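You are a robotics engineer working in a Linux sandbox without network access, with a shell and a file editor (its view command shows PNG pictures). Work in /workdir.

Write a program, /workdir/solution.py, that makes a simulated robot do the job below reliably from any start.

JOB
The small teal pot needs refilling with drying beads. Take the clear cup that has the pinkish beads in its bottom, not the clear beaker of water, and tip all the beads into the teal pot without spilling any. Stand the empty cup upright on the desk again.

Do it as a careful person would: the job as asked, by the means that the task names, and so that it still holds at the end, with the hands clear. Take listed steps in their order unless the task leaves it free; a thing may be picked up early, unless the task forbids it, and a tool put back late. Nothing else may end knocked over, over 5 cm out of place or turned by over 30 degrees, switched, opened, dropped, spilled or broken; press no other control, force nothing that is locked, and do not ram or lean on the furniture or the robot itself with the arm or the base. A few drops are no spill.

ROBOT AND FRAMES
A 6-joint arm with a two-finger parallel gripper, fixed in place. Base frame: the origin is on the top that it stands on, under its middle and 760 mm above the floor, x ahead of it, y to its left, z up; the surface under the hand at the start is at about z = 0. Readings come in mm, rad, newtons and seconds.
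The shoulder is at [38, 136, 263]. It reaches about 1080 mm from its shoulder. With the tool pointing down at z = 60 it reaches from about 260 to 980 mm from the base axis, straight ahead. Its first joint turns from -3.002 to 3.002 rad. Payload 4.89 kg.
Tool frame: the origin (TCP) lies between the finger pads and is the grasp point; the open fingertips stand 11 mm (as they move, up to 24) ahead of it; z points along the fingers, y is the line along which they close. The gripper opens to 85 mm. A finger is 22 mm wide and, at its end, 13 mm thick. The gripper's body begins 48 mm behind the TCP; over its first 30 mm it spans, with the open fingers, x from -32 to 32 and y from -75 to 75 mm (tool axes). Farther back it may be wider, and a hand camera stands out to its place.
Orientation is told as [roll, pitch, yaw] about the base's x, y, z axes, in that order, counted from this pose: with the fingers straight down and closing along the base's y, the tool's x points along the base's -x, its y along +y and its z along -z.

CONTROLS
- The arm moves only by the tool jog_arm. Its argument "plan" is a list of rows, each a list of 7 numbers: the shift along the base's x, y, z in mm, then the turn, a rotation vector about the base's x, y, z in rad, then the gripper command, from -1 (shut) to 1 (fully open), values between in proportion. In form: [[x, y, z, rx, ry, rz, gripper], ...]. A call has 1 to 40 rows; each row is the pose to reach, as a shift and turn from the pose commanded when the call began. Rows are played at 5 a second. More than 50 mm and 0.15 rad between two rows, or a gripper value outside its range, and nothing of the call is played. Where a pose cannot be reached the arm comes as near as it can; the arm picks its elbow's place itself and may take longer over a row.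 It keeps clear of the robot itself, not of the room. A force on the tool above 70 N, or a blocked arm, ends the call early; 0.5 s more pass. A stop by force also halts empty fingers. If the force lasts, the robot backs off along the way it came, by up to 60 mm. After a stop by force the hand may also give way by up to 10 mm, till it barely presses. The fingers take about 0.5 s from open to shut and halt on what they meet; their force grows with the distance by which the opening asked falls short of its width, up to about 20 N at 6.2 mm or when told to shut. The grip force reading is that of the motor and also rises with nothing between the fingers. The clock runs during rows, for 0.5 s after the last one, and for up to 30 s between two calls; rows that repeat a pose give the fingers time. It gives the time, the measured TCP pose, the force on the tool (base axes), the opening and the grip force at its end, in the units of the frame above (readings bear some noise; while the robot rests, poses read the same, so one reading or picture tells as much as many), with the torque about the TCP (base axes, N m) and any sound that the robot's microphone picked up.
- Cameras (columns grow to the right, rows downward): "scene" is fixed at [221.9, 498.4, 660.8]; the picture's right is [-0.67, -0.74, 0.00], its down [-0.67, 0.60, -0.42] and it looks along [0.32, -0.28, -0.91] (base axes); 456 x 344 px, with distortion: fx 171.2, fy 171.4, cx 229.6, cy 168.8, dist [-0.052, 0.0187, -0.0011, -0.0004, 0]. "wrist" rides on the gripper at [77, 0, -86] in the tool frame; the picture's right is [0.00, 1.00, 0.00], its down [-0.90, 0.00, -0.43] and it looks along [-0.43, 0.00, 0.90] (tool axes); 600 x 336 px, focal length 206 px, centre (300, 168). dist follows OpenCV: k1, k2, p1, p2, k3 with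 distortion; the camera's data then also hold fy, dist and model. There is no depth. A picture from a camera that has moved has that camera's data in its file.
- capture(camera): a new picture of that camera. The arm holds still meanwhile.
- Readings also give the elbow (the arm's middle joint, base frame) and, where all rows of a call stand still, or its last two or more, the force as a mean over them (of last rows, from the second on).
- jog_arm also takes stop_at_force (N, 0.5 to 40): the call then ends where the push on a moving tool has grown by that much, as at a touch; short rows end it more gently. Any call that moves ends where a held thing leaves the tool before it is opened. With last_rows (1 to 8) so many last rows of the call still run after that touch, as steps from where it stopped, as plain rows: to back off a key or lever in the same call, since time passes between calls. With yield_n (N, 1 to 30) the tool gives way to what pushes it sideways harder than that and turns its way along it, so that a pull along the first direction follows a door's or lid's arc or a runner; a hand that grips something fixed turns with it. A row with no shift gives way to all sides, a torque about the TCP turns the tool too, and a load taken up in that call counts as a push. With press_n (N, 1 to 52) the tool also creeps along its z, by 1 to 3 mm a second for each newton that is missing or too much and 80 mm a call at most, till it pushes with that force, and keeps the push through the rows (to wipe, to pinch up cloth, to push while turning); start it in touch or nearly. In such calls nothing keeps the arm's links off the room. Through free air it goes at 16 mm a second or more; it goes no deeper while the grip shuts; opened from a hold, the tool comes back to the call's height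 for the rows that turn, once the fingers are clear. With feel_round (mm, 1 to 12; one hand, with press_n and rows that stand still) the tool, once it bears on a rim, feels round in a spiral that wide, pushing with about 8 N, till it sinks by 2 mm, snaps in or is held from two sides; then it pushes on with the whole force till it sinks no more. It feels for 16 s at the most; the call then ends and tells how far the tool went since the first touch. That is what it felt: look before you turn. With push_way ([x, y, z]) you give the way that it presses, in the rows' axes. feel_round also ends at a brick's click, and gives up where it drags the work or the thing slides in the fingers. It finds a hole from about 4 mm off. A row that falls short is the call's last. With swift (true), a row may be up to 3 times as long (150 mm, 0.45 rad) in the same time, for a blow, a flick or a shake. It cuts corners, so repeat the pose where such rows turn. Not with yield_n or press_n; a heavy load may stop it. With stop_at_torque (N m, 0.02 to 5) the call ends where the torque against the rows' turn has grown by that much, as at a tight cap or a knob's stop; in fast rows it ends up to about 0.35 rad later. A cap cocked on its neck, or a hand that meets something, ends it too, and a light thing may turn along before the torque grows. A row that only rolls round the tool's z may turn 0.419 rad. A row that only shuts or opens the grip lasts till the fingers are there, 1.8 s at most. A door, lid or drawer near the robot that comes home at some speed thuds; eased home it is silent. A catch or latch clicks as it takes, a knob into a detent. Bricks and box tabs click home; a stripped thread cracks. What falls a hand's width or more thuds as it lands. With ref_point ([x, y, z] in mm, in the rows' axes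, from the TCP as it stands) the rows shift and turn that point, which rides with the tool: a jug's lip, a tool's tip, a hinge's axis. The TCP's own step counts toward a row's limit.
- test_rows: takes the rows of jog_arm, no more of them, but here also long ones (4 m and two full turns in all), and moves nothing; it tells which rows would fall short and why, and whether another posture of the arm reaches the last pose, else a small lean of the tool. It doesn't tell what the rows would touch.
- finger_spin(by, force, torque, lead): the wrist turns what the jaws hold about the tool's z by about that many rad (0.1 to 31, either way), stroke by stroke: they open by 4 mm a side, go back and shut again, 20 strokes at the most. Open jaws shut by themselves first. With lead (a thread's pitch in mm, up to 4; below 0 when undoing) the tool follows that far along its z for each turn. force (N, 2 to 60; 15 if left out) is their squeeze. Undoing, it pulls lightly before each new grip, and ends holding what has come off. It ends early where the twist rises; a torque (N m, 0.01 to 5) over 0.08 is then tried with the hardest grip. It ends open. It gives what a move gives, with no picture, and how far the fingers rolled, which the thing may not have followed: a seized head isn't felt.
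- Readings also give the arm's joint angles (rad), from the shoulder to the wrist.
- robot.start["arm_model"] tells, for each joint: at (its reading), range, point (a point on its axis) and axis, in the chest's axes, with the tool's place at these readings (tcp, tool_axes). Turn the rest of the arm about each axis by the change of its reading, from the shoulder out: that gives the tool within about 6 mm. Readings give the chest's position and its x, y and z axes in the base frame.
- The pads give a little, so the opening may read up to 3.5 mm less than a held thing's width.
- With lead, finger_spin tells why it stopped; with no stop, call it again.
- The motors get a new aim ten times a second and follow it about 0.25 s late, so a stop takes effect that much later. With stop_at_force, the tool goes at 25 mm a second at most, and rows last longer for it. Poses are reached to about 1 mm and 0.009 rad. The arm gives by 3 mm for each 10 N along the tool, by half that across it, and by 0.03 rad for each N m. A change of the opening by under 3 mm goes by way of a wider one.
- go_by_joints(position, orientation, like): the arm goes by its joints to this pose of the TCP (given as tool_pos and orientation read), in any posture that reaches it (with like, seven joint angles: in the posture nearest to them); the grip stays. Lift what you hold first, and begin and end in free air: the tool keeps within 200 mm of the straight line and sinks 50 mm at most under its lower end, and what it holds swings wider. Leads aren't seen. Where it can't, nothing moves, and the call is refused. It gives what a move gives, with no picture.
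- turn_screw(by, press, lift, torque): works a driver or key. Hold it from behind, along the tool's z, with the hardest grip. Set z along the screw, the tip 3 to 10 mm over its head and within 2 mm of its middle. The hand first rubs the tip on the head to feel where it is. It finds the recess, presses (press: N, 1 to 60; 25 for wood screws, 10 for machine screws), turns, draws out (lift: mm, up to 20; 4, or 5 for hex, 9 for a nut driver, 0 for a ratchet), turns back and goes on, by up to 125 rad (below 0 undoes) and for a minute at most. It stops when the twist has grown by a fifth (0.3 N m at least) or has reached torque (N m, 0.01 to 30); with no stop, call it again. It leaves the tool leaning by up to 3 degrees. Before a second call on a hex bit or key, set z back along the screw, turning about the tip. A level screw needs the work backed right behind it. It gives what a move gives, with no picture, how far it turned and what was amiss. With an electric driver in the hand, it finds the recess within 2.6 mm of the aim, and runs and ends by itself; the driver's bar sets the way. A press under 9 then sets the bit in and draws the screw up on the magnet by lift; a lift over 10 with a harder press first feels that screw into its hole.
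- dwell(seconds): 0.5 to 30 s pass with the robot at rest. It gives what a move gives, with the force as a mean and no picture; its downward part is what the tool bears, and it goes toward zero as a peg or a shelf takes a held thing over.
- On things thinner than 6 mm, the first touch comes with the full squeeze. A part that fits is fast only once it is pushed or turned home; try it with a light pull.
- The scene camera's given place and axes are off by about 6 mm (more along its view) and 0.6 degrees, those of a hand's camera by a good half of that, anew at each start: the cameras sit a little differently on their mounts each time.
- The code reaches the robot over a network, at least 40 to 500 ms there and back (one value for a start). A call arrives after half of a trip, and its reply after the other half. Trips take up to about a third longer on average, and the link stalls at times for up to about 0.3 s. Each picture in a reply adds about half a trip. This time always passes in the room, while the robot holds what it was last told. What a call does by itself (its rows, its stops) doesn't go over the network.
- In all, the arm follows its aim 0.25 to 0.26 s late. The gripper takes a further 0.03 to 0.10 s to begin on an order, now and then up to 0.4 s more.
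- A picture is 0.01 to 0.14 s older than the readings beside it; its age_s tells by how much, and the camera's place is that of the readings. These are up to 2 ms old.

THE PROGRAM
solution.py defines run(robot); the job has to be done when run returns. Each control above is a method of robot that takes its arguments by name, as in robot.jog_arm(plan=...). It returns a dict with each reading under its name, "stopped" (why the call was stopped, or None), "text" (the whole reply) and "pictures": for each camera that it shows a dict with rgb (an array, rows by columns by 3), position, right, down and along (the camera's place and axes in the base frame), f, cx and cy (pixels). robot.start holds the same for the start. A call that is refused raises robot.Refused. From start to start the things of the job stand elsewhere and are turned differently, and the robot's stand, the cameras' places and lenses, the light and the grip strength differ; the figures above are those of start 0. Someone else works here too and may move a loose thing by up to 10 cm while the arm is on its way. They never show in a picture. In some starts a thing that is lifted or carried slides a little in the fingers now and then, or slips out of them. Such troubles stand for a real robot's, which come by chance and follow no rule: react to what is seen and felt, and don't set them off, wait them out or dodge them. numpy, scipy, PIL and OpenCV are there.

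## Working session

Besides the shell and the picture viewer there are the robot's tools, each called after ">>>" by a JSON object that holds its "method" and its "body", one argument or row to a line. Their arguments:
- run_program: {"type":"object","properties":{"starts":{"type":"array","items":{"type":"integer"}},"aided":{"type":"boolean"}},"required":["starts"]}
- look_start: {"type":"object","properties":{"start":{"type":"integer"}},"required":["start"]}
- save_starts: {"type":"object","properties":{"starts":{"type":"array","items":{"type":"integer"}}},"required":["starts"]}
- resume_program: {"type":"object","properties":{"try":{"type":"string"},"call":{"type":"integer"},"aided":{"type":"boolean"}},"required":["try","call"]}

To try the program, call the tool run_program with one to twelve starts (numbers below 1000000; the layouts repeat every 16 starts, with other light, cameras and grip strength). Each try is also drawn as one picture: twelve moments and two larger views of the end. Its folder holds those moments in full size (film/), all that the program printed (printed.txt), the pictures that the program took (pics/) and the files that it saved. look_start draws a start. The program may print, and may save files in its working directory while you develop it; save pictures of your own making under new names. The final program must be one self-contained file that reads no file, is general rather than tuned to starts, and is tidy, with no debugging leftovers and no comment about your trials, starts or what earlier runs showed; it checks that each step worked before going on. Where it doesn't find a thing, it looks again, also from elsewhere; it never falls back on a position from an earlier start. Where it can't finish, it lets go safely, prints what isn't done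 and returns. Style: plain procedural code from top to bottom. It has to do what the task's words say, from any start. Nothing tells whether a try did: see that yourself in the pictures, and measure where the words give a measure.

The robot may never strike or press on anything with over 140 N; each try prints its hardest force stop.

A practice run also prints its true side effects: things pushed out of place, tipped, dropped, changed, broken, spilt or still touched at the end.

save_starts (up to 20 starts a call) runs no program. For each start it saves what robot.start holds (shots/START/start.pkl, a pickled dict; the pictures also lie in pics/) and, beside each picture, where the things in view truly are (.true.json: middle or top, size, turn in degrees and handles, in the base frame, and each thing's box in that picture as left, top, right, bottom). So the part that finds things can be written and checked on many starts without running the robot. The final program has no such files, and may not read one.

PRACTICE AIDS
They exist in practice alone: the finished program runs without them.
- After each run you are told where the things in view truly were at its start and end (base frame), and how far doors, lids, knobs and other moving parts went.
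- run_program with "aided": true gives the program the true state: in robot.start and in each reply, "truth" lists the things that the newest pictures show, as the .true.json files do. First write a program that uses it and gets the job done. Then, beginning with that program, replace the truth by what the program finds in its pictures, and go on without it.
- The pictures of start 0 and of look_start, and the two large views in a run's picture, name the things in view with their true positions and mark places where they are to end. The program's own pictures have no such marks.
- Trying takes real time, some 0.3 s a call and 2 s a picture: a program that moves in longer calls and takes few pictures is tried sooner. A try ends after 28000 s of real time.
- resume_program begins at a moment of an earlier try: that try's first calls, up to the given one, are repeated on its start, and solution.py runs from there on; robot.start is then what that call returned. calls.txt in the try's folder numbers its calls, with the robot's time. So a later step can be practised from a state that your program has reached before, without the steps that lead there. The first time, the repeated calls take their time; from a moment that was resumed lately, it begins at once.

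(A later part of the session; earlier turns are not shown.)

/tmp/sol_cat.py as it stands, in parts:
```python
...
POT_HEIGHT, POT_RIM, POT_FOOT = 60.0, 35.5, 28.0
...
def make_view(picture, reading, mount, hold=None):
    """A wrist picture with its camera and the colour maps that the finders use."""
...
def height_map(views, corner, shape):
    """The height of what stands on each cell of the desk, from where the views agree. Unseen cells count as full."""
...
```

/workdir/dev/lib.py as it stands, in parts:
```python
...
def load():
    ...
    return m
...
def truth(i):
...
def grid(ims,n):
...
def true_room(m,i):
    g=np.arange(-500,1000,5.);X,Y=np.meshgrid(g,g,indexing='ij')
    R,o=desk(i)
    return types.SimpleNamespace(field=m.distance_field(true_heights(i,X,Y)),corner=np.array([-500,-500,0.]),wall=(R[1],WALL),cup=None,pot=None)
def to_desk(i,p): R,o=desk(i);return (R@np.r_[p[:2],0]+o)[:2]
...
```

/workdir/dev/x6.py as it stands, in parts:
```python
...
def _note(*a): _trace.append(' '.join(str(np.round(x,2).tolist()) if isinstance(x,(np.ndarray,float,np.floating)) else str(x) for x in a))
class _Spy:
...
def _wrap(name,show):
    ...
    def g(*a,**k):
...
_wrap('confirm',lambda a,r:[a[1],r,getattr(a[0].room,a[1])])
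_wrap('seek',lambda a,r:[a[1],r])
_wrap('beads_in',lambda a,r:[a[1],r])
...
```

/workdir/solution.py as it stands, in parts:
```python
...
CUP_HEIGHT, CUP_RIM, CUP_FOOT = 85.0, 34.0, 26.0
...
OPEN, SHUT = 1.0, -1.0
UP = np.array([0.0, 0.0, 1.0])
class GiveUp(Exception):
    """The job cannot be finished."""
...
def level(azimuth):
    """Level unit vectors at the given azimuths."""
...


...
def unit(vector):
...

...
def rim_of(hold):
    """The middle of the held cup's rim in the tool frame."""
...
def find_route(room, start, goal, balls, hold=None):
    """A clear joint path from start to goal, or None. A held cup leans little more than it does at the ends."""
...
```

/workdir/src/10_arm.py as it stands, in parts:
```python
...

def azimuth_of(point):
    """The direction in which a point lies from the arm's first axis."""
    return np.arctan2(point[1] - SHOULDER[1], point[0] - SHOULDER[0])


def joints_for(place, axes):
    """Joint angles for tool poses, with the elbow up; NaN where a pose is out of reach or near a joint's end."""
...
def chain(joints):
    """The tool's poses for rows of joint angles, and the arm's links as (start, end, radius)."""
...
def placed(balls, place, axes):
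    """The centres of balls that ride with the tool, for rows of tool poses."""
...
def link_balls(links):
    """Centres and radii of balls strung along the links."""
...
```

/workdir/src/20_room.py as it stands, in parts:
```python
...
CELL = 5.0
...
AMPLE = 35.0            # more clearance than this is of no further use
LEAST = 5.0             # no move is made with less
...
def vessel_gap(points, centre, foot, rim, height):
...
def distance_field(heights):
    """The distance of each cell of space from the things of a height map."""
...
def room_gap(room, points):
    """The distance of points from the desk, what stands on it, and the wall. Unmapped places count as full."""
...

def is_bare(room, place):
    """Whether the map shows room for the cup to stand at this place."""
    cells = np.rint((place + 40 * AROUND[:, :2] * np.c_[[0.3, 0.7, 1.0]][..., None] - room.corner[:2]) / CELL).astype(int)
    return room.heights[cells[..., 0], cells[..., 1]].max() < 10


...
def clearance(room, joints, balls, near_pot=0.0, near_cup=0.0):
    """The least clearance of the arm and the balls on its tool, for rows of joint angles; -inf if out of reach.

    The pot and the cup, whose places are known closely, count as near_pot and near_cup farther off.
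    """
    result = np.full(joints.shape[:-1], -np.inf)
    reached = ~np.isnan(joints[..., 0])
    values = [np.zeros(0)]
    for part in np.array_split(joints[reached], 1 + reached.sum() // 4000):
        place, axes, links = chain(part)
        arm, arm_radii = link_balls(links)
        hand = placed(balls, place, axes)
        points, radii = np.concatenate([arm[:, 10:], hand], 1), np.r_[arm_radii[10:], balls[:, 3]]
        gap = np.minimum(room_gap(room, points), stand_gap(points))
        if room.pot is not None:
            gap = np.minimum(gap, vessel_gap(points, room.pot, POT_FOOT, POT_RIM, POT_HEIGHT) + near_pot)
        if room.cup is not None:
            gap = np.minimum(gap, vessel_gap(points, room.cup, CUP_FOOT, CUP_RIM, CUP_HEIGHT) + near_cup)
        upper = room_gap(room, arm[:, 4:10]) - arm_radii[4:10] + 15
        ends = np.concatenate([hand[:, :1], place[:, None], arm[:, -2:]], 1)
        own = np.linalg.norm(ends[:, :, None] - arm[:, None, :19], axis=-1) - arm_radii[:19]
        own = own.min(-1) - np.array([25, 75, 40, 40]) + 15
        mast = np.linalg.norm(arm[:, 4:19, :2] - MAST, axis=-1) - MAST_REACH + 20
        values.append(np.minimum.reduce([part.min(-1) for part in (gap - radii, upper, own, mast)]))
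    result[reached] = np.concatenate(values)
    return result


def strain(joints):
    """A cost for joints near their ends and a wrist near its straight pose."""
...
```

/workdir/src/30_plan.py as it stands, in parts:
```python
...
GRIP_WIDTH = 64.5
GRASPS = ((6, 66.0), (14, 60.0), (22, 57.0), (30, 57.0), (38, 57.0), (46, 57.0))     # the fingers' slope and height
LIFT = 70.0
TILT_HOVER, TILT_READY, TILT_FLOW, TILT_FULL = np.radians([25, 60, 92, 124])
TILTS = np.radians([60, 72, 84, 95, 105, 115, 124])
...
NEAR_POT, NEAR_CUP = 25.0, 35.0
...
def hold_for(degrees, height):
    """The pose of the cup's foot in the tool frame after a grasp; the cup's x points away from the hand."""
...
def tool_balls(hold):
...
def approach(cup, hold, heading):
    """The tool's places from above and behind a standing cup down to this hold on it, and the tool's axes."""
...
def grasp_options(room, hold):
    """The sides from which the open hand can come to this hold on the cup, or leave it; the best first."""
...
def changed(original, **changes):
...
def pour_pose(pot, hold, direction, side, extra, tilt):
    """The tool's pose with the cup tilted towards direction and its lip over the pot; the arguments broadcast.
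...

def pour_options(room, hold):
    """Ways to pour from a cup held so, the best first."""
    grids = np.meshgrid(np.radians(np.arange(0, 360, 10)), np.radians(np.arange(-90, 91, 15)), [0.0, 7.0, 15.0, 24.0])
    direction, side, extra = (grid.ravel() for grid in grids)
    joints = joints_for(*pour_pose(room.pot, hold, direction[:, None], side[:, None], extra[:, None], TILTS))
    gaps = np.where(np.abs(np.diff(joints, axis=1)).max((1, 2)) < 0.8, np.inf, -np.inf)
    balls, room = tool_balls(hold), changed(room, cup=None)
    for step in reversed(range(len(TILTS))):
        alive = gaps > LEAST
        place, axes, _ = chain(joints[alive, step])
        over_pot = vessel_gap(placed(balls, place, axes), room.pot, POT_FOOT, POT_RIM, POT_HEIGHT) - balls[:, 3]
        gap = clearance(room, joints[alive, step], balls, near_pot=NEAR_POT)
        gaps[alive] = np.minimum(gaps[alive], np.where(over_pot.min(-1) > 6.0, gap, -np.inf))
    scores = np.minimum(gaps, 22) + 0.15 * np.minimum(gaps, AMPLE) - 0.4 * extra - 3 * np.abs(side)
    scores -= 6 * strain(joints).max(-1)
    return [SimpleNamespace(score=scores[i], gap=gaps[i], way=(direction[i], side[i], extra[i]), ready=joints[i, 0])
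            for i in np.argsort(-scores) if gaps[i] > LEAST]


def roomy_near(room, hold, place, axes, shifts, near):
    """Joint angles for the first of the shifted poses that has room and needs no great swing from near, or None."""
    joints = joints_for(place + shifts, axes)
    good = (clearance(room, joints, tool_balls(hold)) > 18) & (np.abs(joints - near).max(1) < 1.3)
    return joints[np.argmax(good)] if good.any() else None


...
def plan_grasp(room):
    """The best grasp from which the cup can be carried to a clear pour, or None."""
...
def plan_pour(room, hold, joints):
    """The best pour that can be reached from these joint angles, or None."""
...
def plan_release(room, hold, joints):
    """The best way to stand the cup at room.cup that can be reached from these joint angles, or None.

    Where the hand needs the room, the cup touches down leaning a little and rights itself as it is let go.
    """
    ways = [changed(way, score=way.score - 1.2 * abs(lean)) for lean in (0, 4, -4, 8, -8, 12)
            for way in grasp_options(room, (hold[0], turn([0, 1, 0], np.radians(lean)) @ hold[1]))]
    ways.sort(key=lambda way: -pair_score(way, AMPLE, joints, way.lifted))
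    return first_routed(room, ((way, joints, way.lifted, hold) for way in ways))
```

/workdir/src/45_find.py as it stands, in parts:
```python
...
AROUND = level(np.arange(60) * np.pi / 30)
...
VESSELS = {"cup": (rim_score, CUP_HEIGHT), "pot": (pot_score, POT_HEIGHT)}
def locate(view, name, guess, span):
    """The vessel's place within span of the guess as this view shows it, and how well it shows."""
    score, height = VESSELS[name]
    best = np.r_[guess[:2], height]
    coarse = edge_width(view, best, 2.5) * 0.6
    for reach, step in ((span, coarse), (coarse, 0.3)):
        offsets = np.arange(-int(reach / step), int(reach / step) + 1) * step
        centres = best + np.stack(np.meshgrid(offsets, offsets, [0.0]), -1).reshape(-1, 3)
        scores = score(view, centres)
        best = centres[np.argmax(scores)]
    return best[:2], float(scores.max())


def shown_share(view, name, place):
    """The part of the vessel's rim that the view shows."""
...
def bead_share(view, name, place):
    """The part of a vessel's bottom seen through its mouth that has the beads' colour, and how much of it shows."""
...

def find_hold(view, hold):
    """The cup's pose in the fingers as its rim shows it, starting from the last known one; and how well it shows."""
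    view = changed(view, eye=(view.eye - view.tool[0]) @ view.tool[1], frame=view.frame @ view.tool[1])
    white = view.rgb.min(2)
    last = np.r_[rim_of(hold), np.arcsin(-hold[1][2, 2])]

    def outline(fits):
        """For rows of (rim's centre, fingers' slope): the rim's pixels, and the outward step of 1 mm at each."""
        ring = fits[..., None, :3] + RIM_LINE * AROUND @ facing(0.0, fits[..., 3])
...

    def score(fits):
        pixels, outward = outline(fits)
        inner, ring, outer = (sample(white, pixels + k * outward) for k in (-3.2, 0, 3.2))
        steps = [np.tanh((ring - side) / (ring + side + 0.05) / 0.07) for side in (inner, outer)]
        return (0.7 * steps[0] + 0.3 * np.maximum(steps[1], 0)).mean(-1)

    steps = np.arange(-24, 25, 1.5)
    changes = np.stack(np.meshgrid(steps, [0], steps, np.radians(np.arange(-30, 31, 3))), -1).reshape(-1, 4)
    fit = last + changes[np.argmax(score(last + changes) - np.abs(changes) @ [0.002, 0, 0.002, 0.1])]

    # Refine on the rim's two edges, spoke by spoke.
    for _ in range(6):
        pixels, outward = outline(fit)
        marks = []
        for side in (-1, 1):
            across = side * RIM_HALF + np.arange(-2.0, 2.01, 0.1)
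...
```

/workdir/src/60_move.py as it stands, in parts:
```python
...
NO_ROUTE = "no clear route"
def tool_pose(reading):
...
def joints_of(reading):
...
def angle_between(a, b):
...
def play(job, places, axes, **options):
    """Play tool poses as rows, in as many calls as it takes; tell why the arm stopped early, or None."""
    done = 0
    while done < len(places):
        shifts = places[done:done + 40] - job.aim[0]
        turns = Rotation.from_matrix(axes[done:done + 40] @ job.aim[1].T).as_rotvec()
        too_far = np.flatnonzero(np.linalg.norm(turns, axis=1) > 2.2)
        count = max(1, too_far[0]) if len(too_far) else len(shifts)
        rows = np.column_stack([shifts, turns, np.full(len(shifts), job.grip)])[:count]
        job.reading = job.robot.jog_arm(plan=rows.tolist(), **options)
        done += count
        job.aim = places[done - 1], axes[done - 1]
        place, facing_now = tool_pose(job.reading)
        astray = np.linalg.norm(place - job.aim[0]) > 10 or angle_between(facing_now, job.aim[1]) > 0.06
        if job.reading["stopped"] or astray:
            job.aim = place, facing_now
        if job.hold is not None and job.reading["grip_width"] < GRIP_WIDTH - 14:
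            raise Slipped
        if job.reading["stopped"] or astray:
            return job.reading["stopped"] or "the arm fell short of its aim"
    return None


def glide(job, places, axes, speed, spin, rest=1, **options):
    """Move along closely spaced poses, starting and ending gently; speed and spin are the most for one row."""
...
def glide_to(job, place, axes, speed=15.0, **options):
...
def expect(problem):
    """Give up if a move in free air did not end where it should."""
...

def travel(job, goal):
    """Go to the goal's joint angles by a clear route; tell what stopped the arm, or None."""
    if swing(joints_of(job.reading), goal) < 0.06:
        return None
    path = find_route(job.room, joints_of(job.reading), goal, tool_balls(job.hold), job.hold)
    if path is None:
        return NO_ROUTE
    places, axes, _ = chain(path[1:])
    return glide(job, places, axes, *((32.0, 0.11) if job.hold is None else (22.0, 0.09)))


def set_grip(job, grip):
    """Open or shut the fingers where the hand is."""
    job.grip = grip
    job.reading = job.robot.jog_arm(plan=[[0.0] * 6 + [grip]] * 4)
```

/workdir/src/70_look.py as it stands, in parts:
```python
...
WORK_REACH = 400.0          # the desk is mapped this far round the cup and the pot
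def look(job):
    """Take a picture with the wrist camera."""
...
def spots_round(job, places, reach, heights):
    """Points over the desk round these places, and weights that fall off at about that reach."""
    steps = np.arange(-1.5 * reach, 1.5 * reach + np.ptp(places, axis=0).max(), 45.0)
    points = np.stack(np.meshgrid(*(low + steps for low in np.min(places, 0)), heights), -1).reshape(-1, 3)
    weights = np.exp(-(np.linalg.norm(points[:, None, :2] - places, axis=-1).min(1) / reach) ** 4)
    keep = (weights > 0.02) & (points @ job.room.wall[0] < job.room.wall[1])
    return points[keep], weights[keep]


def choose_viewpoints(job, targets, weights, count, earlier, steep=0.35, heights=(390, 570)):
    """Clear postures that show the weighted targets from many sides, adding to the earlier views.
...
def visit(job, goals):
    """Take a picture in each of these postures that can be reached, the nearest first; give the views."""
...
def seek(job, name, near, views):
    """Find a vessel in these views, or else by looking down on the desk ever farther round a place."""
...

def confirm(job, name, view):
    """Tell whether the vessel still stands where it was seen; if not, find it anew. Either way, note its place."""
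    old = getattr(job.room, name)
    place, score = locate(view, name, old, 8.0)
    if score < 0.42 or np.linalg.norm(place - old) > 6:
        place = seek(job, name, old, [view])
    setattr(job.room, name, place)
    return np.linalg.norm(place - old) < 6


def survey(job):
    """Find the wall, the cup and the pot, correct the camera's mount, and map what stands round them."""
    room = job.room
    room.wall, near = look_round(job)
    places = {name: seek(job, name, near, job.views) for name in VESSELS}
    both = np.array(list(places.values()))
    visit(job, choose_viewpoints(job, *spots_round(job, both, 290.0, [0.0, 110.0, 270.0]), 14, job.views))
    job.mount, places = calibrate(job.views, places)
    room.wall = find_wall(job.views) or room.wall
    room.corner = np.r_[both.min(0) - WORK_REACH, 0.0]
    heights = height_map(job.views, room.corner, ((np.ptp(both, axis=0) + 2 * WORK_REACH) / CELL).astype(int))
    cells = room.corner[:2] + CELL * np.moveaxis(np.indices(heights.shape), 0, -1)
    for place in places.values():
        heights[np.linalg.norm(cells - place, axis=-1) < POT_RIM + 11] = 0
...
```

```bash
cd /workdir/dev; python sm.py 016 | cut -c1-900
```

```text
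016_start31 grasp slope 30 head 0 gap 32; w65.5; h(26,-15,27°,0.90); pour [70, 45] extra 7 gap 30.04; h(25,-15,30°,0.67); release head 0 slope 30 gap 32; h(26,-15,28°,0.89); !stopped in row 12: the force on the tool cha; beads_in cup 0; beads_in pot 0.69
016_start36 grasp slope 38 head 15 gap 33; w66.1; h(23,-17,35°,0.93); pour [70, 45] extra 7 gap 20.28; w64.4; h(25,-14,37°,0.75); pour [70, 45] extra 7 gap 25; h(25,-15,37°,0.75); release head 22 slope 40 gap 33; h(27,-14,34°,0.93); !stopped in row 11: the force on the tool cha; beads_in cup 0; beads_in pot 0.75
016_start39 grasp slope 30 head 127 gap 31; w65.1; h(21,-10,30°,1.00); pour [110, 0] extra 0 gap 22; h(21,-10,30°,0.96); h(19,-12,37°,0.59); pour [110, 0] extra 0 gap 22; h(20,-11,28°,0.50); release head 0 slope 36 gap 40.98; h(25,-13,33°,0.91); release head 0 slope 32 gap 36; h(26,-13,32°,0.92); !stopped in row 10: the force on the tool cha; beads_in cup 0; beads_in pot 0.67
016_start41 grasp slope 30 head 300 gap 36; w64.9; h(24,-14,34°,0.86); pour [210, -30] extra 0 gap 20.54; h(24,-15,29°,0.98); release head 300 slope 30 gap 36; h(24,-14,33°,0.86); !stopped in row 11: the force on the tool cha; beads_in cup 0; beads_in pot 0.62
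016_start42 grasp slope 22 head 172 gap 30.97; w65.8; h(27,-10,22°,0.99); pour [100, 45] extra 15 gap 5; h(27,-9,21°,0.68); release head 172 slope 22 gap 30.75; h(27,-10,22°,0.99); !stopped in row 12: the force on the tool cha; beads_in cup 0; beads_in pot 0.71
016_start43 grasp slope 22 head 300 gap 34; w64.9; h(17,-5,22°,0.95); pour [110, 30] extra 15 gap 18; w64.5; h(22,-8,20°,1.00); pour [130, 45] extra 15 gap 21; h(21,-8,22°,0.93); release head 300 slope 20.07 gap 34; w63.8; h(31,-8,24°,0.92); release head 300 slope 24 gap 34; h(31,-8,22°,0.90); w65.7; !stopped in row 5: the force on the tool chan; beads_in cup 0; beads_in pot 0.66
016_start44 grasp slope 38 head 345 gap 29; w64.8; h(24,-17,34°,0.93); pour [120, 0] extra 0 gap 21; h(22,-17,40°,0.96); h(21,-17,44°,0.58); release head 345 slope 38 gap 29; h(24,-17,35°,0.93); !stopped in row 11: the force on the tool cha; beads_in cup 0; beads_in pot 0.71
016_start45 grasp slope 30 head 300 gap 13; w65.6; h(25,-14,28°,0.95); pour [10, 75] extra 24 gap 12; h(25,-14,29°,0.87); h(24,-13,28°,0.47); release head 292 slope 42 gap 28; h(24,-14,29°,0.91); !stopped in row 8: the force on the tool chan; beads_in cup 0; beads_in pot 0.73
```

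```bash
cd /workdir/dev; sed -i 's/way.score - 1.2 \* abs(lean)/way.score - 2.0 * abs(lean)/' ../src/30_plan.py; cat > t26.py <<'E'
from lib import *
m=load();D=np.degrees
def room_from(d):
    rm=pickle.load(open(f'../runs/{d}/room.pkl','rb'));room=types.SimpleNamespace(**rm);room.field=m.distance_field(room.heights);return room
def why(i,room,q,balls):
    pl,ax,links=m.chain(q);c,r=m.link_balls(links);h=m.placed(balls,pl,ax)
    P=np.concatenate([c[:,10:],h],1);R=np.r_[r[10:],balls[:,3]];g=m.room_gap(room,P)-R
    s,b=np.unravel_index(g.argmin(),g.shape);n=c.shape[1]-10
    return f'gap {g.min():.0f} step {s} '+(f'arm{b+10}' if b<n else f'ball{balls[b-n].round()}')+f' at {to_desk(i,P[s,b])} z {P[s,b,2]:.0f}'
if __name__=='__main__':
  for d,i in (('016_start42',10),('016_start45',13)):
    room=room_from(d);t=truth(i);room.cup=np.array(t['desiccant cup']['centre'][:2])
    for sl,h in m.GRASPS:
        hold=m.hold_for(sl,h);G=m.grasp_options(room,hold);P=m.pour_options(room,hold)
        print(i,sl,'grasps',len(G),max([g.gap for g in G],default=0),'pours',len(P))
        for p in sorted(P,key=lambda p:-p.gap)[:1]:
            q=m.joints_for(*m.pour_pose(room.pot,hold,*p.way,m.TILTS));print('    ',D(p.way[:2]),p.way[2],round(p.gap),why(i,room,q,m.tool_balls(hold)))
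E
python t26.py
```

```text
10 6 grasps 6 14.0 pours 6
     [90. 60.] 24.0 17 gap 17 step 0 ball[-35.  18.  22.   4.] at [ 14.4 584.2] z 137
10 14 grasps 9 24.0 pours 6
     [90. 60.] 15.0 11 gap 11 step 6 ball[ 82.   0. -96.  23.] at [-170.3  644. ] z 100
10 22 grasps 15 31.09053148623309 pours 2
     [100.  45.] 24.0 6 gap 6 step 3 ball[-47.  22.  28.   4.] at [ 25.3 589.5] z 144
10 30 grasps 22 36.16990661621094 pours 0
10 38 grasps 24 38.597721099853516 pours 0
10 46 grasps 26 39.40415573120117 pours 0
13 6 grasps 0 0 pours 8
     [350.  75.] 24.0 15 gap 15 step 0 ball[-60.   9.  28.   4.] at [ 50.7 512.8] z 121
13 14 grasps 0 0 pours 4
     [ 0. 75.] 24.0 17 gap 17 step 2 ball[ -6. -51. -43.  13.] at [-43.4 520.9] z 89
13 22 grasps 6 10.79449462890625 pours 1
     [ 0. 75.] 15.0 11 gap 11 step 6 arm19 at [-132.3  591.7] z 226
13 30 grasps 11 15.952077865600586 pours 2
     [10. 75.] 24.0 12 gap 12 step 6 arm19 at [-141.8  600.2] z 211
13 38 grasps 21 22.080398559570312 pours 0
13 46 grasps 27 30.440441131591797 pours 0
```

```bash
cd /workdir; python - <<'E'
s=open('src/30_plan.py').read()
a=s.index('def pour_options');b=s.index('def roomy_near')
s=s[:a]+'''def rate_pours(room, hold, ways):
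    """For rows of (direction, side, extra): a score, the least clearance and the joint angles at the first tilt."""
    joints = joints_for(*pour_pose(room.pot, hold, *ways.T[..., None], TILTS))
    gaps = np.where(np.abs(np.diff(joints, axis=1)).max((1, 2)) < 0.8, np.inf, -np.inf)
    balls, room = tool_balls(hold), changed(room, cup=None)
    for step in reversed(range(len(TILTS))):
        alive = gaps > -10
        place, axes, _ = chain(joints[alive, step])
        over_pot = vessel_gap(placed(balls, place, axes), room.pot, POT_FOOT, POT_RIM, POT_HEIGHT) - balls[:, 3]
        gap = clearance(room, joints[alive, step], balls, near_pot=NEAR_POT)
        gaps[alive] = np.minimum(gaps[alive], np.where(over_pot.min(-1) > 6.0, gap, np.minimum(gap, 0.0)))
    scores = np.minimum(gaps, 22) + 0.15 * np.minimum(gaps, AMPLE) - 0.4 * ways[:, 2] - 3 * np.abs(ways[:, 1])
    return scores - 6 * strain(joints).max(-1), gaps, joints[:, 0]


def pour_options(room, hold):
    """Ways to pour from a cup held so, the best first. Where few are clear, the search is made finer."""
    step = np.array([np.radians(10), np.radians(15), 8.0])
    ways = step * grid(np.arange(36), np.arange(-6, 7), np.arange(4))
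    scores, gaps, ready = rate_pours(room, hold, ways)
    if (gaps > 18).sum() < 20:
        near = ways[np.argsort(-scores)[:25], None] + step / 3 * grid([-1, 0, 1], [-1, 0, 1], [-1, 0, 1])
        ways = np.clip(near.reshape(-1, 3), [-np.inf, -np.inf, 0.0], [np.inf, np.inf, 3 * step[2]])
        scores, gaps, ready = rate_pours(room, hold, ways)
    return [SimpleNamespace(score=scores[i], gap=gaps[i], way=ways[i], ready=ready[i])
            for i in np.argsort(-scores) if gaps[i] > LEAST]


'''+s[b:]
s=s.replace("GRASPS = ((6, 66.0), (14, 60.0), (22, 57.0), (30, 57.0), (38, 57.0), (46, 57.0))     # the fingers' slope and height","GRASPS = ((6, 66), (12, 62), (18, 59), (24, 57), (30, 57), (37, 57), (44, 57))      # the fingers' slope and height")
s=s.replace("LIFT = 70.0","LIFT = 80.0")
s=s.replace("TILT_HOVER, TILT_READY, TILT_FLOW, TILT_FULL = np.radians([25, 60, 92, 124])","TILT_HOVER, TILT_READY, TILT_LAST_LOOK, TILT_FLOW, TILT_FULL = np.radians([25, 60, 76, 90, 124])")
open('src/30_plan.py','w').write(s)

s=open('src/10_arm.py').read()
s=s.replace('''def azimuth_of''','''def grid(*ranges):
    """All combinations of the ranges' values, as rows."""
    return np.stack(np.meshgrid(*ranges, indexing="ij"), -1).reshape(-1, len(ranges))


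def azimuth_of''')
open('src/10_arm.py','w').write(s)

s=open('src/45_find.py').read()
s=s.replace("np.stack(np.meshgrid(offsets, offsets, [0.0]), -1).reshape(-1, 3)","grid(offsets, offsets, [0.0])")
s=s.replace("np.stack(np.meshgrid(steps, [0], steps, np.radians(np.arange(-30, 31, 3))), -1).reshape(-1, 4)","grid(steps, [0], steps, np.radians(np.arange(-30, 31, 3)))")
open('src/45_find.py','w').write(s)

s=open('src/20_room.py').read()
s=s.replace('''            gap = np.minimum(gap, vessel_gap(points, room.pot, POT_FOOT, POT_RIM, POT_HEIGHT) + near_pot)
''','''            foot, rim = POT_FOOT + room.pot_doubt, POT_RIM + room.pot_doubt
            gap = np.minimum(gap, vessel_gap(points, room.pot, foot, rim, POT_HEIGHT) + near_pot)
''')
s=s.replace('''def is_bare(''','''def note_vessel(room, name, place):
    """Note where the cup or the pot stands, and take it out of the map, which holds the other things."""
    setattr(room, name, place)
    cells = room.corner[:2] + CELL * np.moveaxis(np.indices(room.heights.shape), 0, -1)
    heights = room.heights * (np.linalg.norm(cells - place, axis=-1) > POT_RIM + 11)
    if room.field is None or (heights != room.heights).any():
        room.heights, room.field = heights, distance_field(heights)


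def is_bare(''')
open('src/20_room.py','w').write(s)

s=open('src/60_move.py').read()
s=s.replace('''        if job.reading["stopped"] or astray:
            job.aim = place, facing_now
        if job.hold is not None and job.reading["grip_width"] < GRIP_WIDTH - 14:
            raise Slipped
        if job.reading["stopped"] or astray:
            return job.reading["stopped"] or "the arm fell short of its aim"
''','''        problem = job.reading["stopped"] or ("the arm fell short of its aim" if astray else None)
        if problem is not None:
            job.aim = place, facing_now
            job.reading = job.robot.dwell(seconds=0.8)
        if job.hold is not None and job.reading["grip_width"] < GRIP_WIDTH - 16:
            raise Slipped
        if problem is not None:
            return problem
''')
open('src/60_move.py','w').write(s)

s=open('src/70_look.py').read()
s=s.replace("np.stack(np.meshgrid(*(low + steps for low in np.min(places, 0)), heights), -1).reshape(-1, 3)","grid(*(low + steps for low in np.min(places, 0)), heights)")
a=s.index('def confirm');b=s.index('def survey')
s=s[:a]+'''def confirm(job, name, view, needs=0.0):
    """Tell whether the vessel still stands where it was seen; if not, find it anew. Either way, note its place.

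    A view that shows less of its rim than needs is taken to tell nothing against it.
    """
    old = getattr(job.room, name)
    if shown_share(view, name, old) < needs:
        return True
    place, score = locate(view, name, old, 8.0)
    if score < 0.42 * min(1.0, 1.5 * needs or 1.0) or np.linalg.norm(place - old) > 6:
        place = seek(job, name, old, [view])
    note_vessel(job.room, name, place)
    return np.linalg.norm(place - old) < 6


'''+s[b:]
a=s.index("    heights = height_map(job.views, room.corner")
s=s[:a]+'''    room.heights = height_map(job.views, room.corner, ((np.ptp(both, axis=0) + 2 * WORK_REACH) / CELL).astype(int))
    for name, place in places.items():
        note_vessel(room, name, place)
'''
open('src/70_look.py','w').write(s)
E
sed -i 's/cup=None,pot=None)/cup=None,pot=None,pot_doubt=0.)/' dev/lib.py; sed -i 's/room.field=m.distance_field(room.heights);return room/room.field=m.distance_field(room.heights);room.pot_doubt=0.;return room/' dev/t26.py; cd dev; time python t26.py | cut -c1-150; python t3.py | cut -c1-170 | sed -n '1,2p;11,15p'
cat > t27.py <<'E'
from lib import *
m=load()
for d in sorted(sum((glob.glob(f'../runs/{p}*') for p in sys.argv[1:]),[])):
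    L=pickle.load(open(d+'/log.pkl','rb'));rm=pickle.load(open(d+'/room.pkl','rb'));o=[]
    import re
    sl=float(re.findall(r'plan_grasp.*slope (\S+)',open(d+'/trace.txt').read())[-1]);h=m.hold_for(sl,57)
    for k,(tag,r) in enumerate(L):
        if tag in('start','look_round','visit'): continue
        held=55<r['grip_width']<75
        v=m.make_view(r['pictures']['wrist'],r,rm['mount'],h if held else None)
        p,sc=m.locate(v,'pot',rm['pot'],8.)
        o.append(f"{tag[:2]} {m.shown_share(v,'pot',rm['pot']):.2f}/{sc:.2f}/{np.linalg.norm(p-rm['pot']):.0f}")
    print(d[-2:],'  '.join(o))
E
python t27.py 016
```

```text
10 6 grasps 6 14.0 pours 153
     [86.7 65. ] 21.333333333333332 17 gap 17 step 6 ball[ 82.   0. -96.  23.] at [-177.4  637.1] z 109
10 12 grasps 8 19.0 pours 116
     [90. 65.] 21.333333333333332 17 gap 17 step 6 ball[ 82.   0. -96.  23.] at [-172.6  637.6] z 103
10 18 grasps 11 29.0 pours 51
     [96.7 50. ] 24.0 10 gap 10 step 6 ball[ 82.   0. -96.  23.] at [-169.1  645. ] z 112
10 24 grasps 16 31.426406860351562 pours 11
     [100.  50.] 18.666666666666668 6 gap 6 step 3 ball[-46.  22.  30.   4.] at [ 24.7 588.8] z 140
10 30 grasps 22 36.16990661621094 pours 0
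10 37 grasps 23 38.597721099853516 pours 0
10 44 grasps 26 39.40415573120117 pours 0
13 6 grasps 0 0 pours 135
     [353.3  70. ] 21.333333333333332 16 gap 16 step 1 ball[-60.   0.  30.   4.] at [ 51.4 519.3] z 109
13 12 grasps 0 0 pours 42
     [ 0. 70.] 24.0 17 gap 17 step 1 ball[-53.   0.  35.   4.] at [ 58.  528.6] z 112
13 18 grasps 0 0 pours 39
     [ 3.3 70. ] 24.0 16 gap 16 step 2 ball[ -6. -51. -43.  13.] at [-42.8 518.9] z 94
13 24 grasps 5 10.79449462890625 pours 20
     [ 3.3 80. ] 24.0 15 gap 15 step 6 arm19 at [-142.8  597.3] z 210
13 30 grasps 11 15.952077865600586 pours 25
     [10. 70.] 16.0 13 gap 13 step 2 ball[-11.   0.  36.   4.] at [ 44.3 561.5] z 106
13 37 grasps 19 21.22281265258789 pours 4
     [20. 70.] 18.666666666666668 6 gap 6 step 0 ball[15. 11. 21.  4.] at [ 34.1 584.1] z 140
13 44 grasps 24 30.440441131591797 pours 0
0 cup [-128.   522.6] pot [-306.9  476.6]  slope 37 head 68 gap 33 | dir 35 side -15 extra 0.0 gap 21 swing 3.7 1.4s
1 cup [-250.8  411.5] pot [-98.8 456.1]  slope 24 head 352 gap 39 | dir 255 side -30 extra 0.0 gap 20 swing 3.2 2.1s
10 cup [-346.3  396.7] pot [-57.8 620.1]  slope 12 head 202 gap 19 | dir 135 side 60 extra 10.666666666666666 gap 11 swing 7.6 3.0s
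11 cup [-192.1  406.6] pot [-89.6 598.2]  slope 24 head 345 gap 39 | dir 145 side 45 extra 8.0 gap 23 swing 7.8 3.3s
12 cup [-237.4  477.3] pot [-137.7  425.7]  slope 37 head 30 gap 33 | dir 235 side -15 extra 0.0 gap 24 swing 4.6 1.9s
13 cup [-291.3  384. ] pot [-24.8 579.8]  slope 24 head 75 gap 19 | dir 135 side 75 extra 13.333333333333334 gap 8 swing 2.2 1.5s
14 cup [-186.5  439.1] pot [-86.1 606. ]  slope 24 head 38 gap 39 | dir 148 side 45 extra 8.0 gap 22 swing 8.0 4.0s
31 ho 0.53/0.58/2  ho 0.88/0.83/1  pi 0.45/0.55/1  li 0.88/0.91/1  pu 0.48/0.55/1
36 ho 0.60/0.72/0  ho 0.52/0.63/1  pi 0.06/0.02/3  li 1.00/0.95/1  li 1.00/0.95/1  pu 0.00/0.00/13
39 ho 0.00/0.00/13  ho 0.00/0.00/13  pi 0.00/0.00/13  li 0.51/0.69/1  li 0.80/0.94/1  li 0.87/0.93/2  pu 1.00/0.77/1  pu 1.00/0.75/0
41 ho 1.00/0.69/2  ho 1.00/0.64/1  pi 1.00/0.68/2  li 0.80/0.92/1  pu 1.00/0.69/1
42 ho 0.00/0.00/14  ho 0.00/0.00/13  pi 0.00/0.00/12  li 0.81/0.91/1  pu 0.00/0.00/12
43 ho 1.00/0.73/1  ho 1.00/0.63/2  pi 1.00/0.65/2  li 0.12/0.13/4  li 0.79/0.91/1  pu 1.00/0.60/1  pu 1.00/0.68/2
44 ho 1.00/0.70/1  ho 1.00/0.72/0  pi 0.77/0.91/0  li 0.58/0.76/1  li 0.89/0.91/1  pu 0.80/0.92/0
45 ho 1.00/0.59/3  ho 1.00/0.57/2  pi 1.00/0.60/2  li 0.77/0.77/0  li 0.98/0.88/0  pu 0.95/0.69/1
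real	0m6.116s
user	0m4.903s
sys	0m1.380s
```

```bash
cd /workdir; python - <<'E'
s=open('src/70_look.py').read()
a=s.index('def confirm');b=s.index('def survey')
s=s[:a]+'''def in_place(room, name, view, needs):
    """Whether the view agrees with a vessel's noted place. One that shows less of its rim than needs does."""
    noted = getattr(room, name)
    if shown_share(view, name, noted) < needs:
        return True
    place, score = locate(view, name, noted, 8.0)
    return score > 0.42 and np.linalg.norm(place - noted) < 5


def confirm(job, name, view, needs=0.0):
    """Tell whether a vessel still stands in its noted place; if it does not show there, find it anew."""
    noted = getattr(job.room, name)
    if not in_place(job.room, name, view, needs):
        note_vessel(job.room, name, seek(job, name, noted, [view]))
    return np.linalg.norm(getattr(job.room, name) - noted) < 5


'''+s[b:]
open('src/70_look.py','w').write(s)

s=open('src/60_move.py').read()
s=s.replace('''def travel(job, goal):
    """Go to the goal's joint angles by a clear route; tell what stopped the arm, or None."""''','''def travel(job, goal, room=None):
    """Go to the goal's joint angles by a clear route; tell what stopped the arm, or None."""''').replace("find_route(job.room, joints_of(job.reading), goal","find_route(room or job.room, joints_of(job.reading), goal")
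s=s.replace('''def set_grip''','''def rise(job):
    """Lift the hand straight up as far as there is room, by 60 mm at most."""
    places = job.aim[0] + np.c_[10:70:10] * UP
    clear = clearance(changed(job.room, cup=None), joints_for(places, job.aim[1]), tool_balls(job.hold)) > 0
    if clear[0]:
        glide_to(job, places[np.logical_and.accumulate(clear)][-1], job.aim[1])


def set_grip''')
open('src/60_move.py','w').write(s)

s=open('src/45_find.py').read()
s=s.replace('''def find_hold(''','''def search_near(room, view, name):
    """The likeliest place of a vessel, full or empty, on the free desk round its noted place; and how well it shows."""
    score, height = VESSELS[name]
    other = room.pot if name == "cup" else room.cup
    offsets = np.arange(-130.0, 131.0, 2.0)
    centres = np.r_[getattr(room, name), height] + grid(offsets, offsets, [0.0])
    free = (room_gap(room, centres * [1, 1, 0] + 50 * UP) > 22) & (np.linalg.norm(centres[:, :2] - other, axis=1) > 55)
    centres = centres[free | (np.arange(len(centres)) == len(centres) // 2)]
    return locate(view, name, centres[np.argmax(score(view, centres))], 3.0)


def find_hold(''')
open('src/45_find.py','w').write(s)

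s=open('src/30_plan.py').read()
s=s.replace("gap=gaps[i], way=ways[i], ready=ready[i])","gap=gaps[i], hold=hold, way=ways[i], ready=ready[i])")
open('src/30_plan.py','w').write(s)
E
cat > src/80_job.py <<'E'


# ---------------------------------------------------------------- the steps of the job

MOVED_BY = 100.0        # how far someone else may have moved a thing


def hover_over_cup(job):
    """Bring the open hand above the cup, following it if it has been moved; give the grasp."""
    for _ in range(6):
        grasp = plan_grasp(job.room)
        if grasp is None:
            raise GiveUp("there is no room to take the cup and pour from it")
        shifts = np.array([up * UP - back * level(grasp.heading) - away * job.room.wall[0]
                           for away in (0, 30, 60) for up in (110, 70) for back in (50, 0)])
        high = roomy_near(job.room, None, *chain(grasp.above)[:2], shifts, grasp.above)
        for goal in [grasp.above] if high is None else [high, grasp.above]:
            expect(travel(job, goal))
            view = look(job)
            if not confirm(job, "pot", view, 0.8) & confirm(job, "cup", view):
                break
        else:
            expect(travel(job, grasp.above))
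            return grasp
    raise GiveUp("the cup does not stay in its place")


def check_hold(job, view):
    """Tell whether the cup still sits in the fingers as it did; if it has slid, note how it sits now."""
    hold, score = find_hold(view, job.hold)
    shift = np.linalg.norm(rim_of(hold) - rim_of(job.hold))
    if score > 0.55 and (shift > 3.5 or angle_between(hold[1], job.hold[1]) > 0.16):
        job.hold = hold
        return False
    return True


def back_out(job, heading):
    """Open the fingers and leave the cup the way the hand came to it."""
    job.hold = None
    set_grip(job, OPEN)
    places = approach(np.zeros(2), (np.zeros(3), np.eye(3)), heading)[0][::-1] + job.aim[0]
    expect(glide(job, places, np.array([job.aim[1]] * len(places)), 10.0, 0.06))


def pick_up(job):
    """Take the cup and lift it."""
    for _ in range(3):
        grasp = hover_over_cup(job)
        places, axes = approach(job.room.cup, grasp.hold, grasp.heading)
        if glide(job, places, np.array([axes] * len(places)), 5.0, 0.03, stop_at_force=10.0) is not None:
            expect(glide_to(job, places[0], axes))
            continue
        set_grip(job, SHUT)
        if abs(job.reading["grip_width"] - GRIP_WIDTH) < 5:
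            job.hold, job.stand, job.room.cup = grasp.hold, job.room.cup, None
            expect(glide_to(job, places[-1] + LIFT * UP, axes, speed=12.0))
            check_hold(job, look(job))
            return
        back_out(job, grasp.heading)
    raise GiveUp("I could not get hold of the cup")


def hover_by_pot(job, pour):
    """Carry the cup towards the pot, high enough to clear it even if it has been moved; tell whether it went."""
    wary = changed(job.room, pot_doubt=MOVED_BY)
    shifts = np.array([up * UP - away * job.room.wall[0] for away in (20, 60, 130) for up in (20, 55)])
    hover = roomy_near(wary, job.hold, *pour_pose(job.room.pot, job.hold, *pour.way, TILT_HOVER), shifts, pour.ready)
    problem = NO_ROUTE if hover is None else travel(job, hover, wary)
    if problem != NO_ROUTE:
        expect(problem)
    return problem is None


def nothing_moved(job, needs):
    """Look whether the cup sits in the fingers and the pot stands as noted; note them anew if not."""
    view = look(job)
    return check_hold(job, view) & confirm(job, "pot", view, needs)


def tip(job, pour, start, end, spin, rest=1):
    """Tip the cup about its lip from one tilt to another."""
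    expect(glide(job, *pour_pose(job.room.pot, pour.hold, *pour.way, np.linspace(start, end, 30)), 12.0, spin, rest))


def pour_out(job):
    """Carry the cup to the pot and let the beads run out slowly, unless there is no way to pour as the cup is held.

    The plan is made anew whenever the cup has slid or the pot has been moved before the beads run.
    """
    for _ in range(10):
        pour = plan_pour(job.room, job.hold, joints_of(job.reading))
        if pour is None:
            return
        far = np.linalg.norm(chain(pour.ready)[0] - job.aim[0]) > 90
        if far and hover_by_pot(job, pour) and not nothing_moved(job, 0.5):
            continue
        expect(travel(job, pour.ready))
        if not nothing_moved(job, 0.0):
            continue
        expect(travel(job, pour.ready))
        tip(job, pour, TILT_READY, TILT_LAST_LOOK, 0.05)
        view = look(job)
        if check_hold(job, view) and in_place(job.room, "pot", view, 0.5):
            tip(job, pour, TILT_LAST_LOOK, TILT_FLOW, 0.04, rest=0)
            tip(job, pour, TILT_FLOW, TILT_FULL, 0.014, rest=8)
            tip(job, pour, TILT_FULL, TILT_READY, 0.07)
            return
        tip(job, pour, TILT_LAST_LOOK, TILT_READY, 0.05)
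        note_vessel(job.room, "pot", seek(job, "pot", job.room.pot, [look(job)]))
    raise GiveUp("the cup or the pot does not stay in its place")


def choose_stand(job):
    """Where and how to stand the cup: where it stood, or else on the bare desk between there and the pot."""
    for shift in np.arange(0.0, 200.0, 25.0):
        place = job.stand + shift * unit(job.room.pot - job.stand)
        if np.linalg.norm(place - job.room.pot) > 80 and (shift == 0 or is_bare(job.room, place)):
            way = plan_release(changed(job.room, cup=place), job.hold, joints_of(job.reading))
            if way is not None:
                return place, way
    raise GiveUp("there is no room to stand the cup")


def put_down(job):
    """Stand the cup upright on the desk and take the hand away."""
    for _ in range(6):
        place, way = choose_stand(job)
        expect(travel(job, way.lifted))
        if check_hold(job, look(job)):
            break
    else:
        raise GiveUp("the cup does not stay still in the fingers")
    places, axes = approach(place, way.hold, way.heading)
    expect(glide_to(job, places[-1] + 18 * UP, axes, speed=12.0))
    if glide_to(job, places[-1] - 14 * UP, axes, speed=2.0, stop_at_force=3.0) is None:
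        raise GiveUp("the cup did not meet the desk")
    job.room.cup = place
    back_out(job, way.heading)


def beads_in(job, name):
    """Look straight down into a vessel; give the share of its bottom that beads cover, or None if it is not seen."""
    for top in (300, 380, 340, 460):
        spots = np.concatenate([np.r_[getattr(job.room, name), height] + 30 * AROUND[::5] for height in (0, CUP_HEIGHT)])
        for view in visit(job, choose_viewpoints(job, spots, np.ones(len(spots)), 1, [], 0.96, (top - 70, top))):
            place, score = search_near(job.room, view, name)
            if score > 0.42:
                note_vessel(job.room, name, place)
                share, shown = bead_share(view, name, place)
                if shown > 0.9:
                    return share
    return None


def recover(job):
    """After the cup has left the fingers: open the hand and rise, taking the cup to be somewhere below."""
    job.hold, job.room.cup = None, job.aim[0][:2]
    set_grip(job, OPEN)
    rise(job)


def let_go(job):
    """Stand a held cup on the desk if that can be done, and lift the hand clear."""
    try:
        if job.hold is not None:
            put_down(job)
        rise(job)
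    except (GiveUp, Slipped, job.robot.Refused) as reason:
        print(f"The cup could not be put back: {reason}.")


def run(robot):
    job = SimpleNamespace(robot=robot, reading=robot.start, aim=tool_pose(robot.start), grip=OPEN, hold=None,
                          mount=np.zeros(6))
    job.room = SimpleNamespace(field=None, wall=None, cup=None, pot=None, pot_doubt=0.0)
    job.views = [make_view(robot.start["pictures"]["wrist"], robot.start, job.mount)]
    try:
        survey(job)
        for _ in range(5):
            try:
                pick_up(job)
                pour_out(job)
                put_down(job)
            except Slipped:
                recover(job)
            left = beads_in(job, "cup")
            if left is None:
                raise GiveUp("I do not see the cup standing upright")
            if left < 0.008:
                break
        else:
            raise GiveUp("there are still beads in the cup")
        if (beads_in(job, "pot") or 0) < 0.2:
            raise GiveUp("I do not see the beads in the pot")
        print("The beads are in the pot and the empty cup stands upright.")
    except (GiveUp, robot.Refused) as reason:
        let_go(job)
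        print(f"Not done: {reason}.")
E
python - <<'E'
s=open('/workdir/dev/x6.py').read()
s=s.replace("_wrap('seek'","_wrap('in_place',lambda a,r:[a[1],r])\n_wrap('search_near',lambda a,r:[a[2],*r])\n_wrap('seek'")
open('/workdir/dev/x6.py','w').write(s)
open('/workdir/dev/x7.py','w').write('''

# ---- development only: pretend that things were moved, by spoiling the noted places
_sv=survey;_pu=pick_up
def _off(room,p,seed):
    r=np.random.default_rng(seed)
    for _ in range(200):
        q=p+r.uniform(50,100)*level(r.uniform(0,7))[:2]
        if is_bare(room,q) and q@room.wall[0][:2]<room.wall[1]-50 and min(np.linalg.norm(q-o) for o in (room.cup,room.pot) if o is not None and o is not p)>100: return q
    return p
def survey(job):
    _sv(job);job.room.cup=_off(job.room,job.room.cup,int(job.aim[0][0]**2));_note('SPOIL cup False',job.room.cup)
_once=[]
def pick_up(job):
    _pu(job)
    if not _once: _once.append(1);job.room.pot=_off(job.room,job.room.pot,int(job.aim[0][0]**2));_note('SPOIL pot False',job.room.pot)
''')
E
cat src/*.py dev/x6.py dev/x7.py > solution.py; python -c "import solution"
```

```text
(no output)
```

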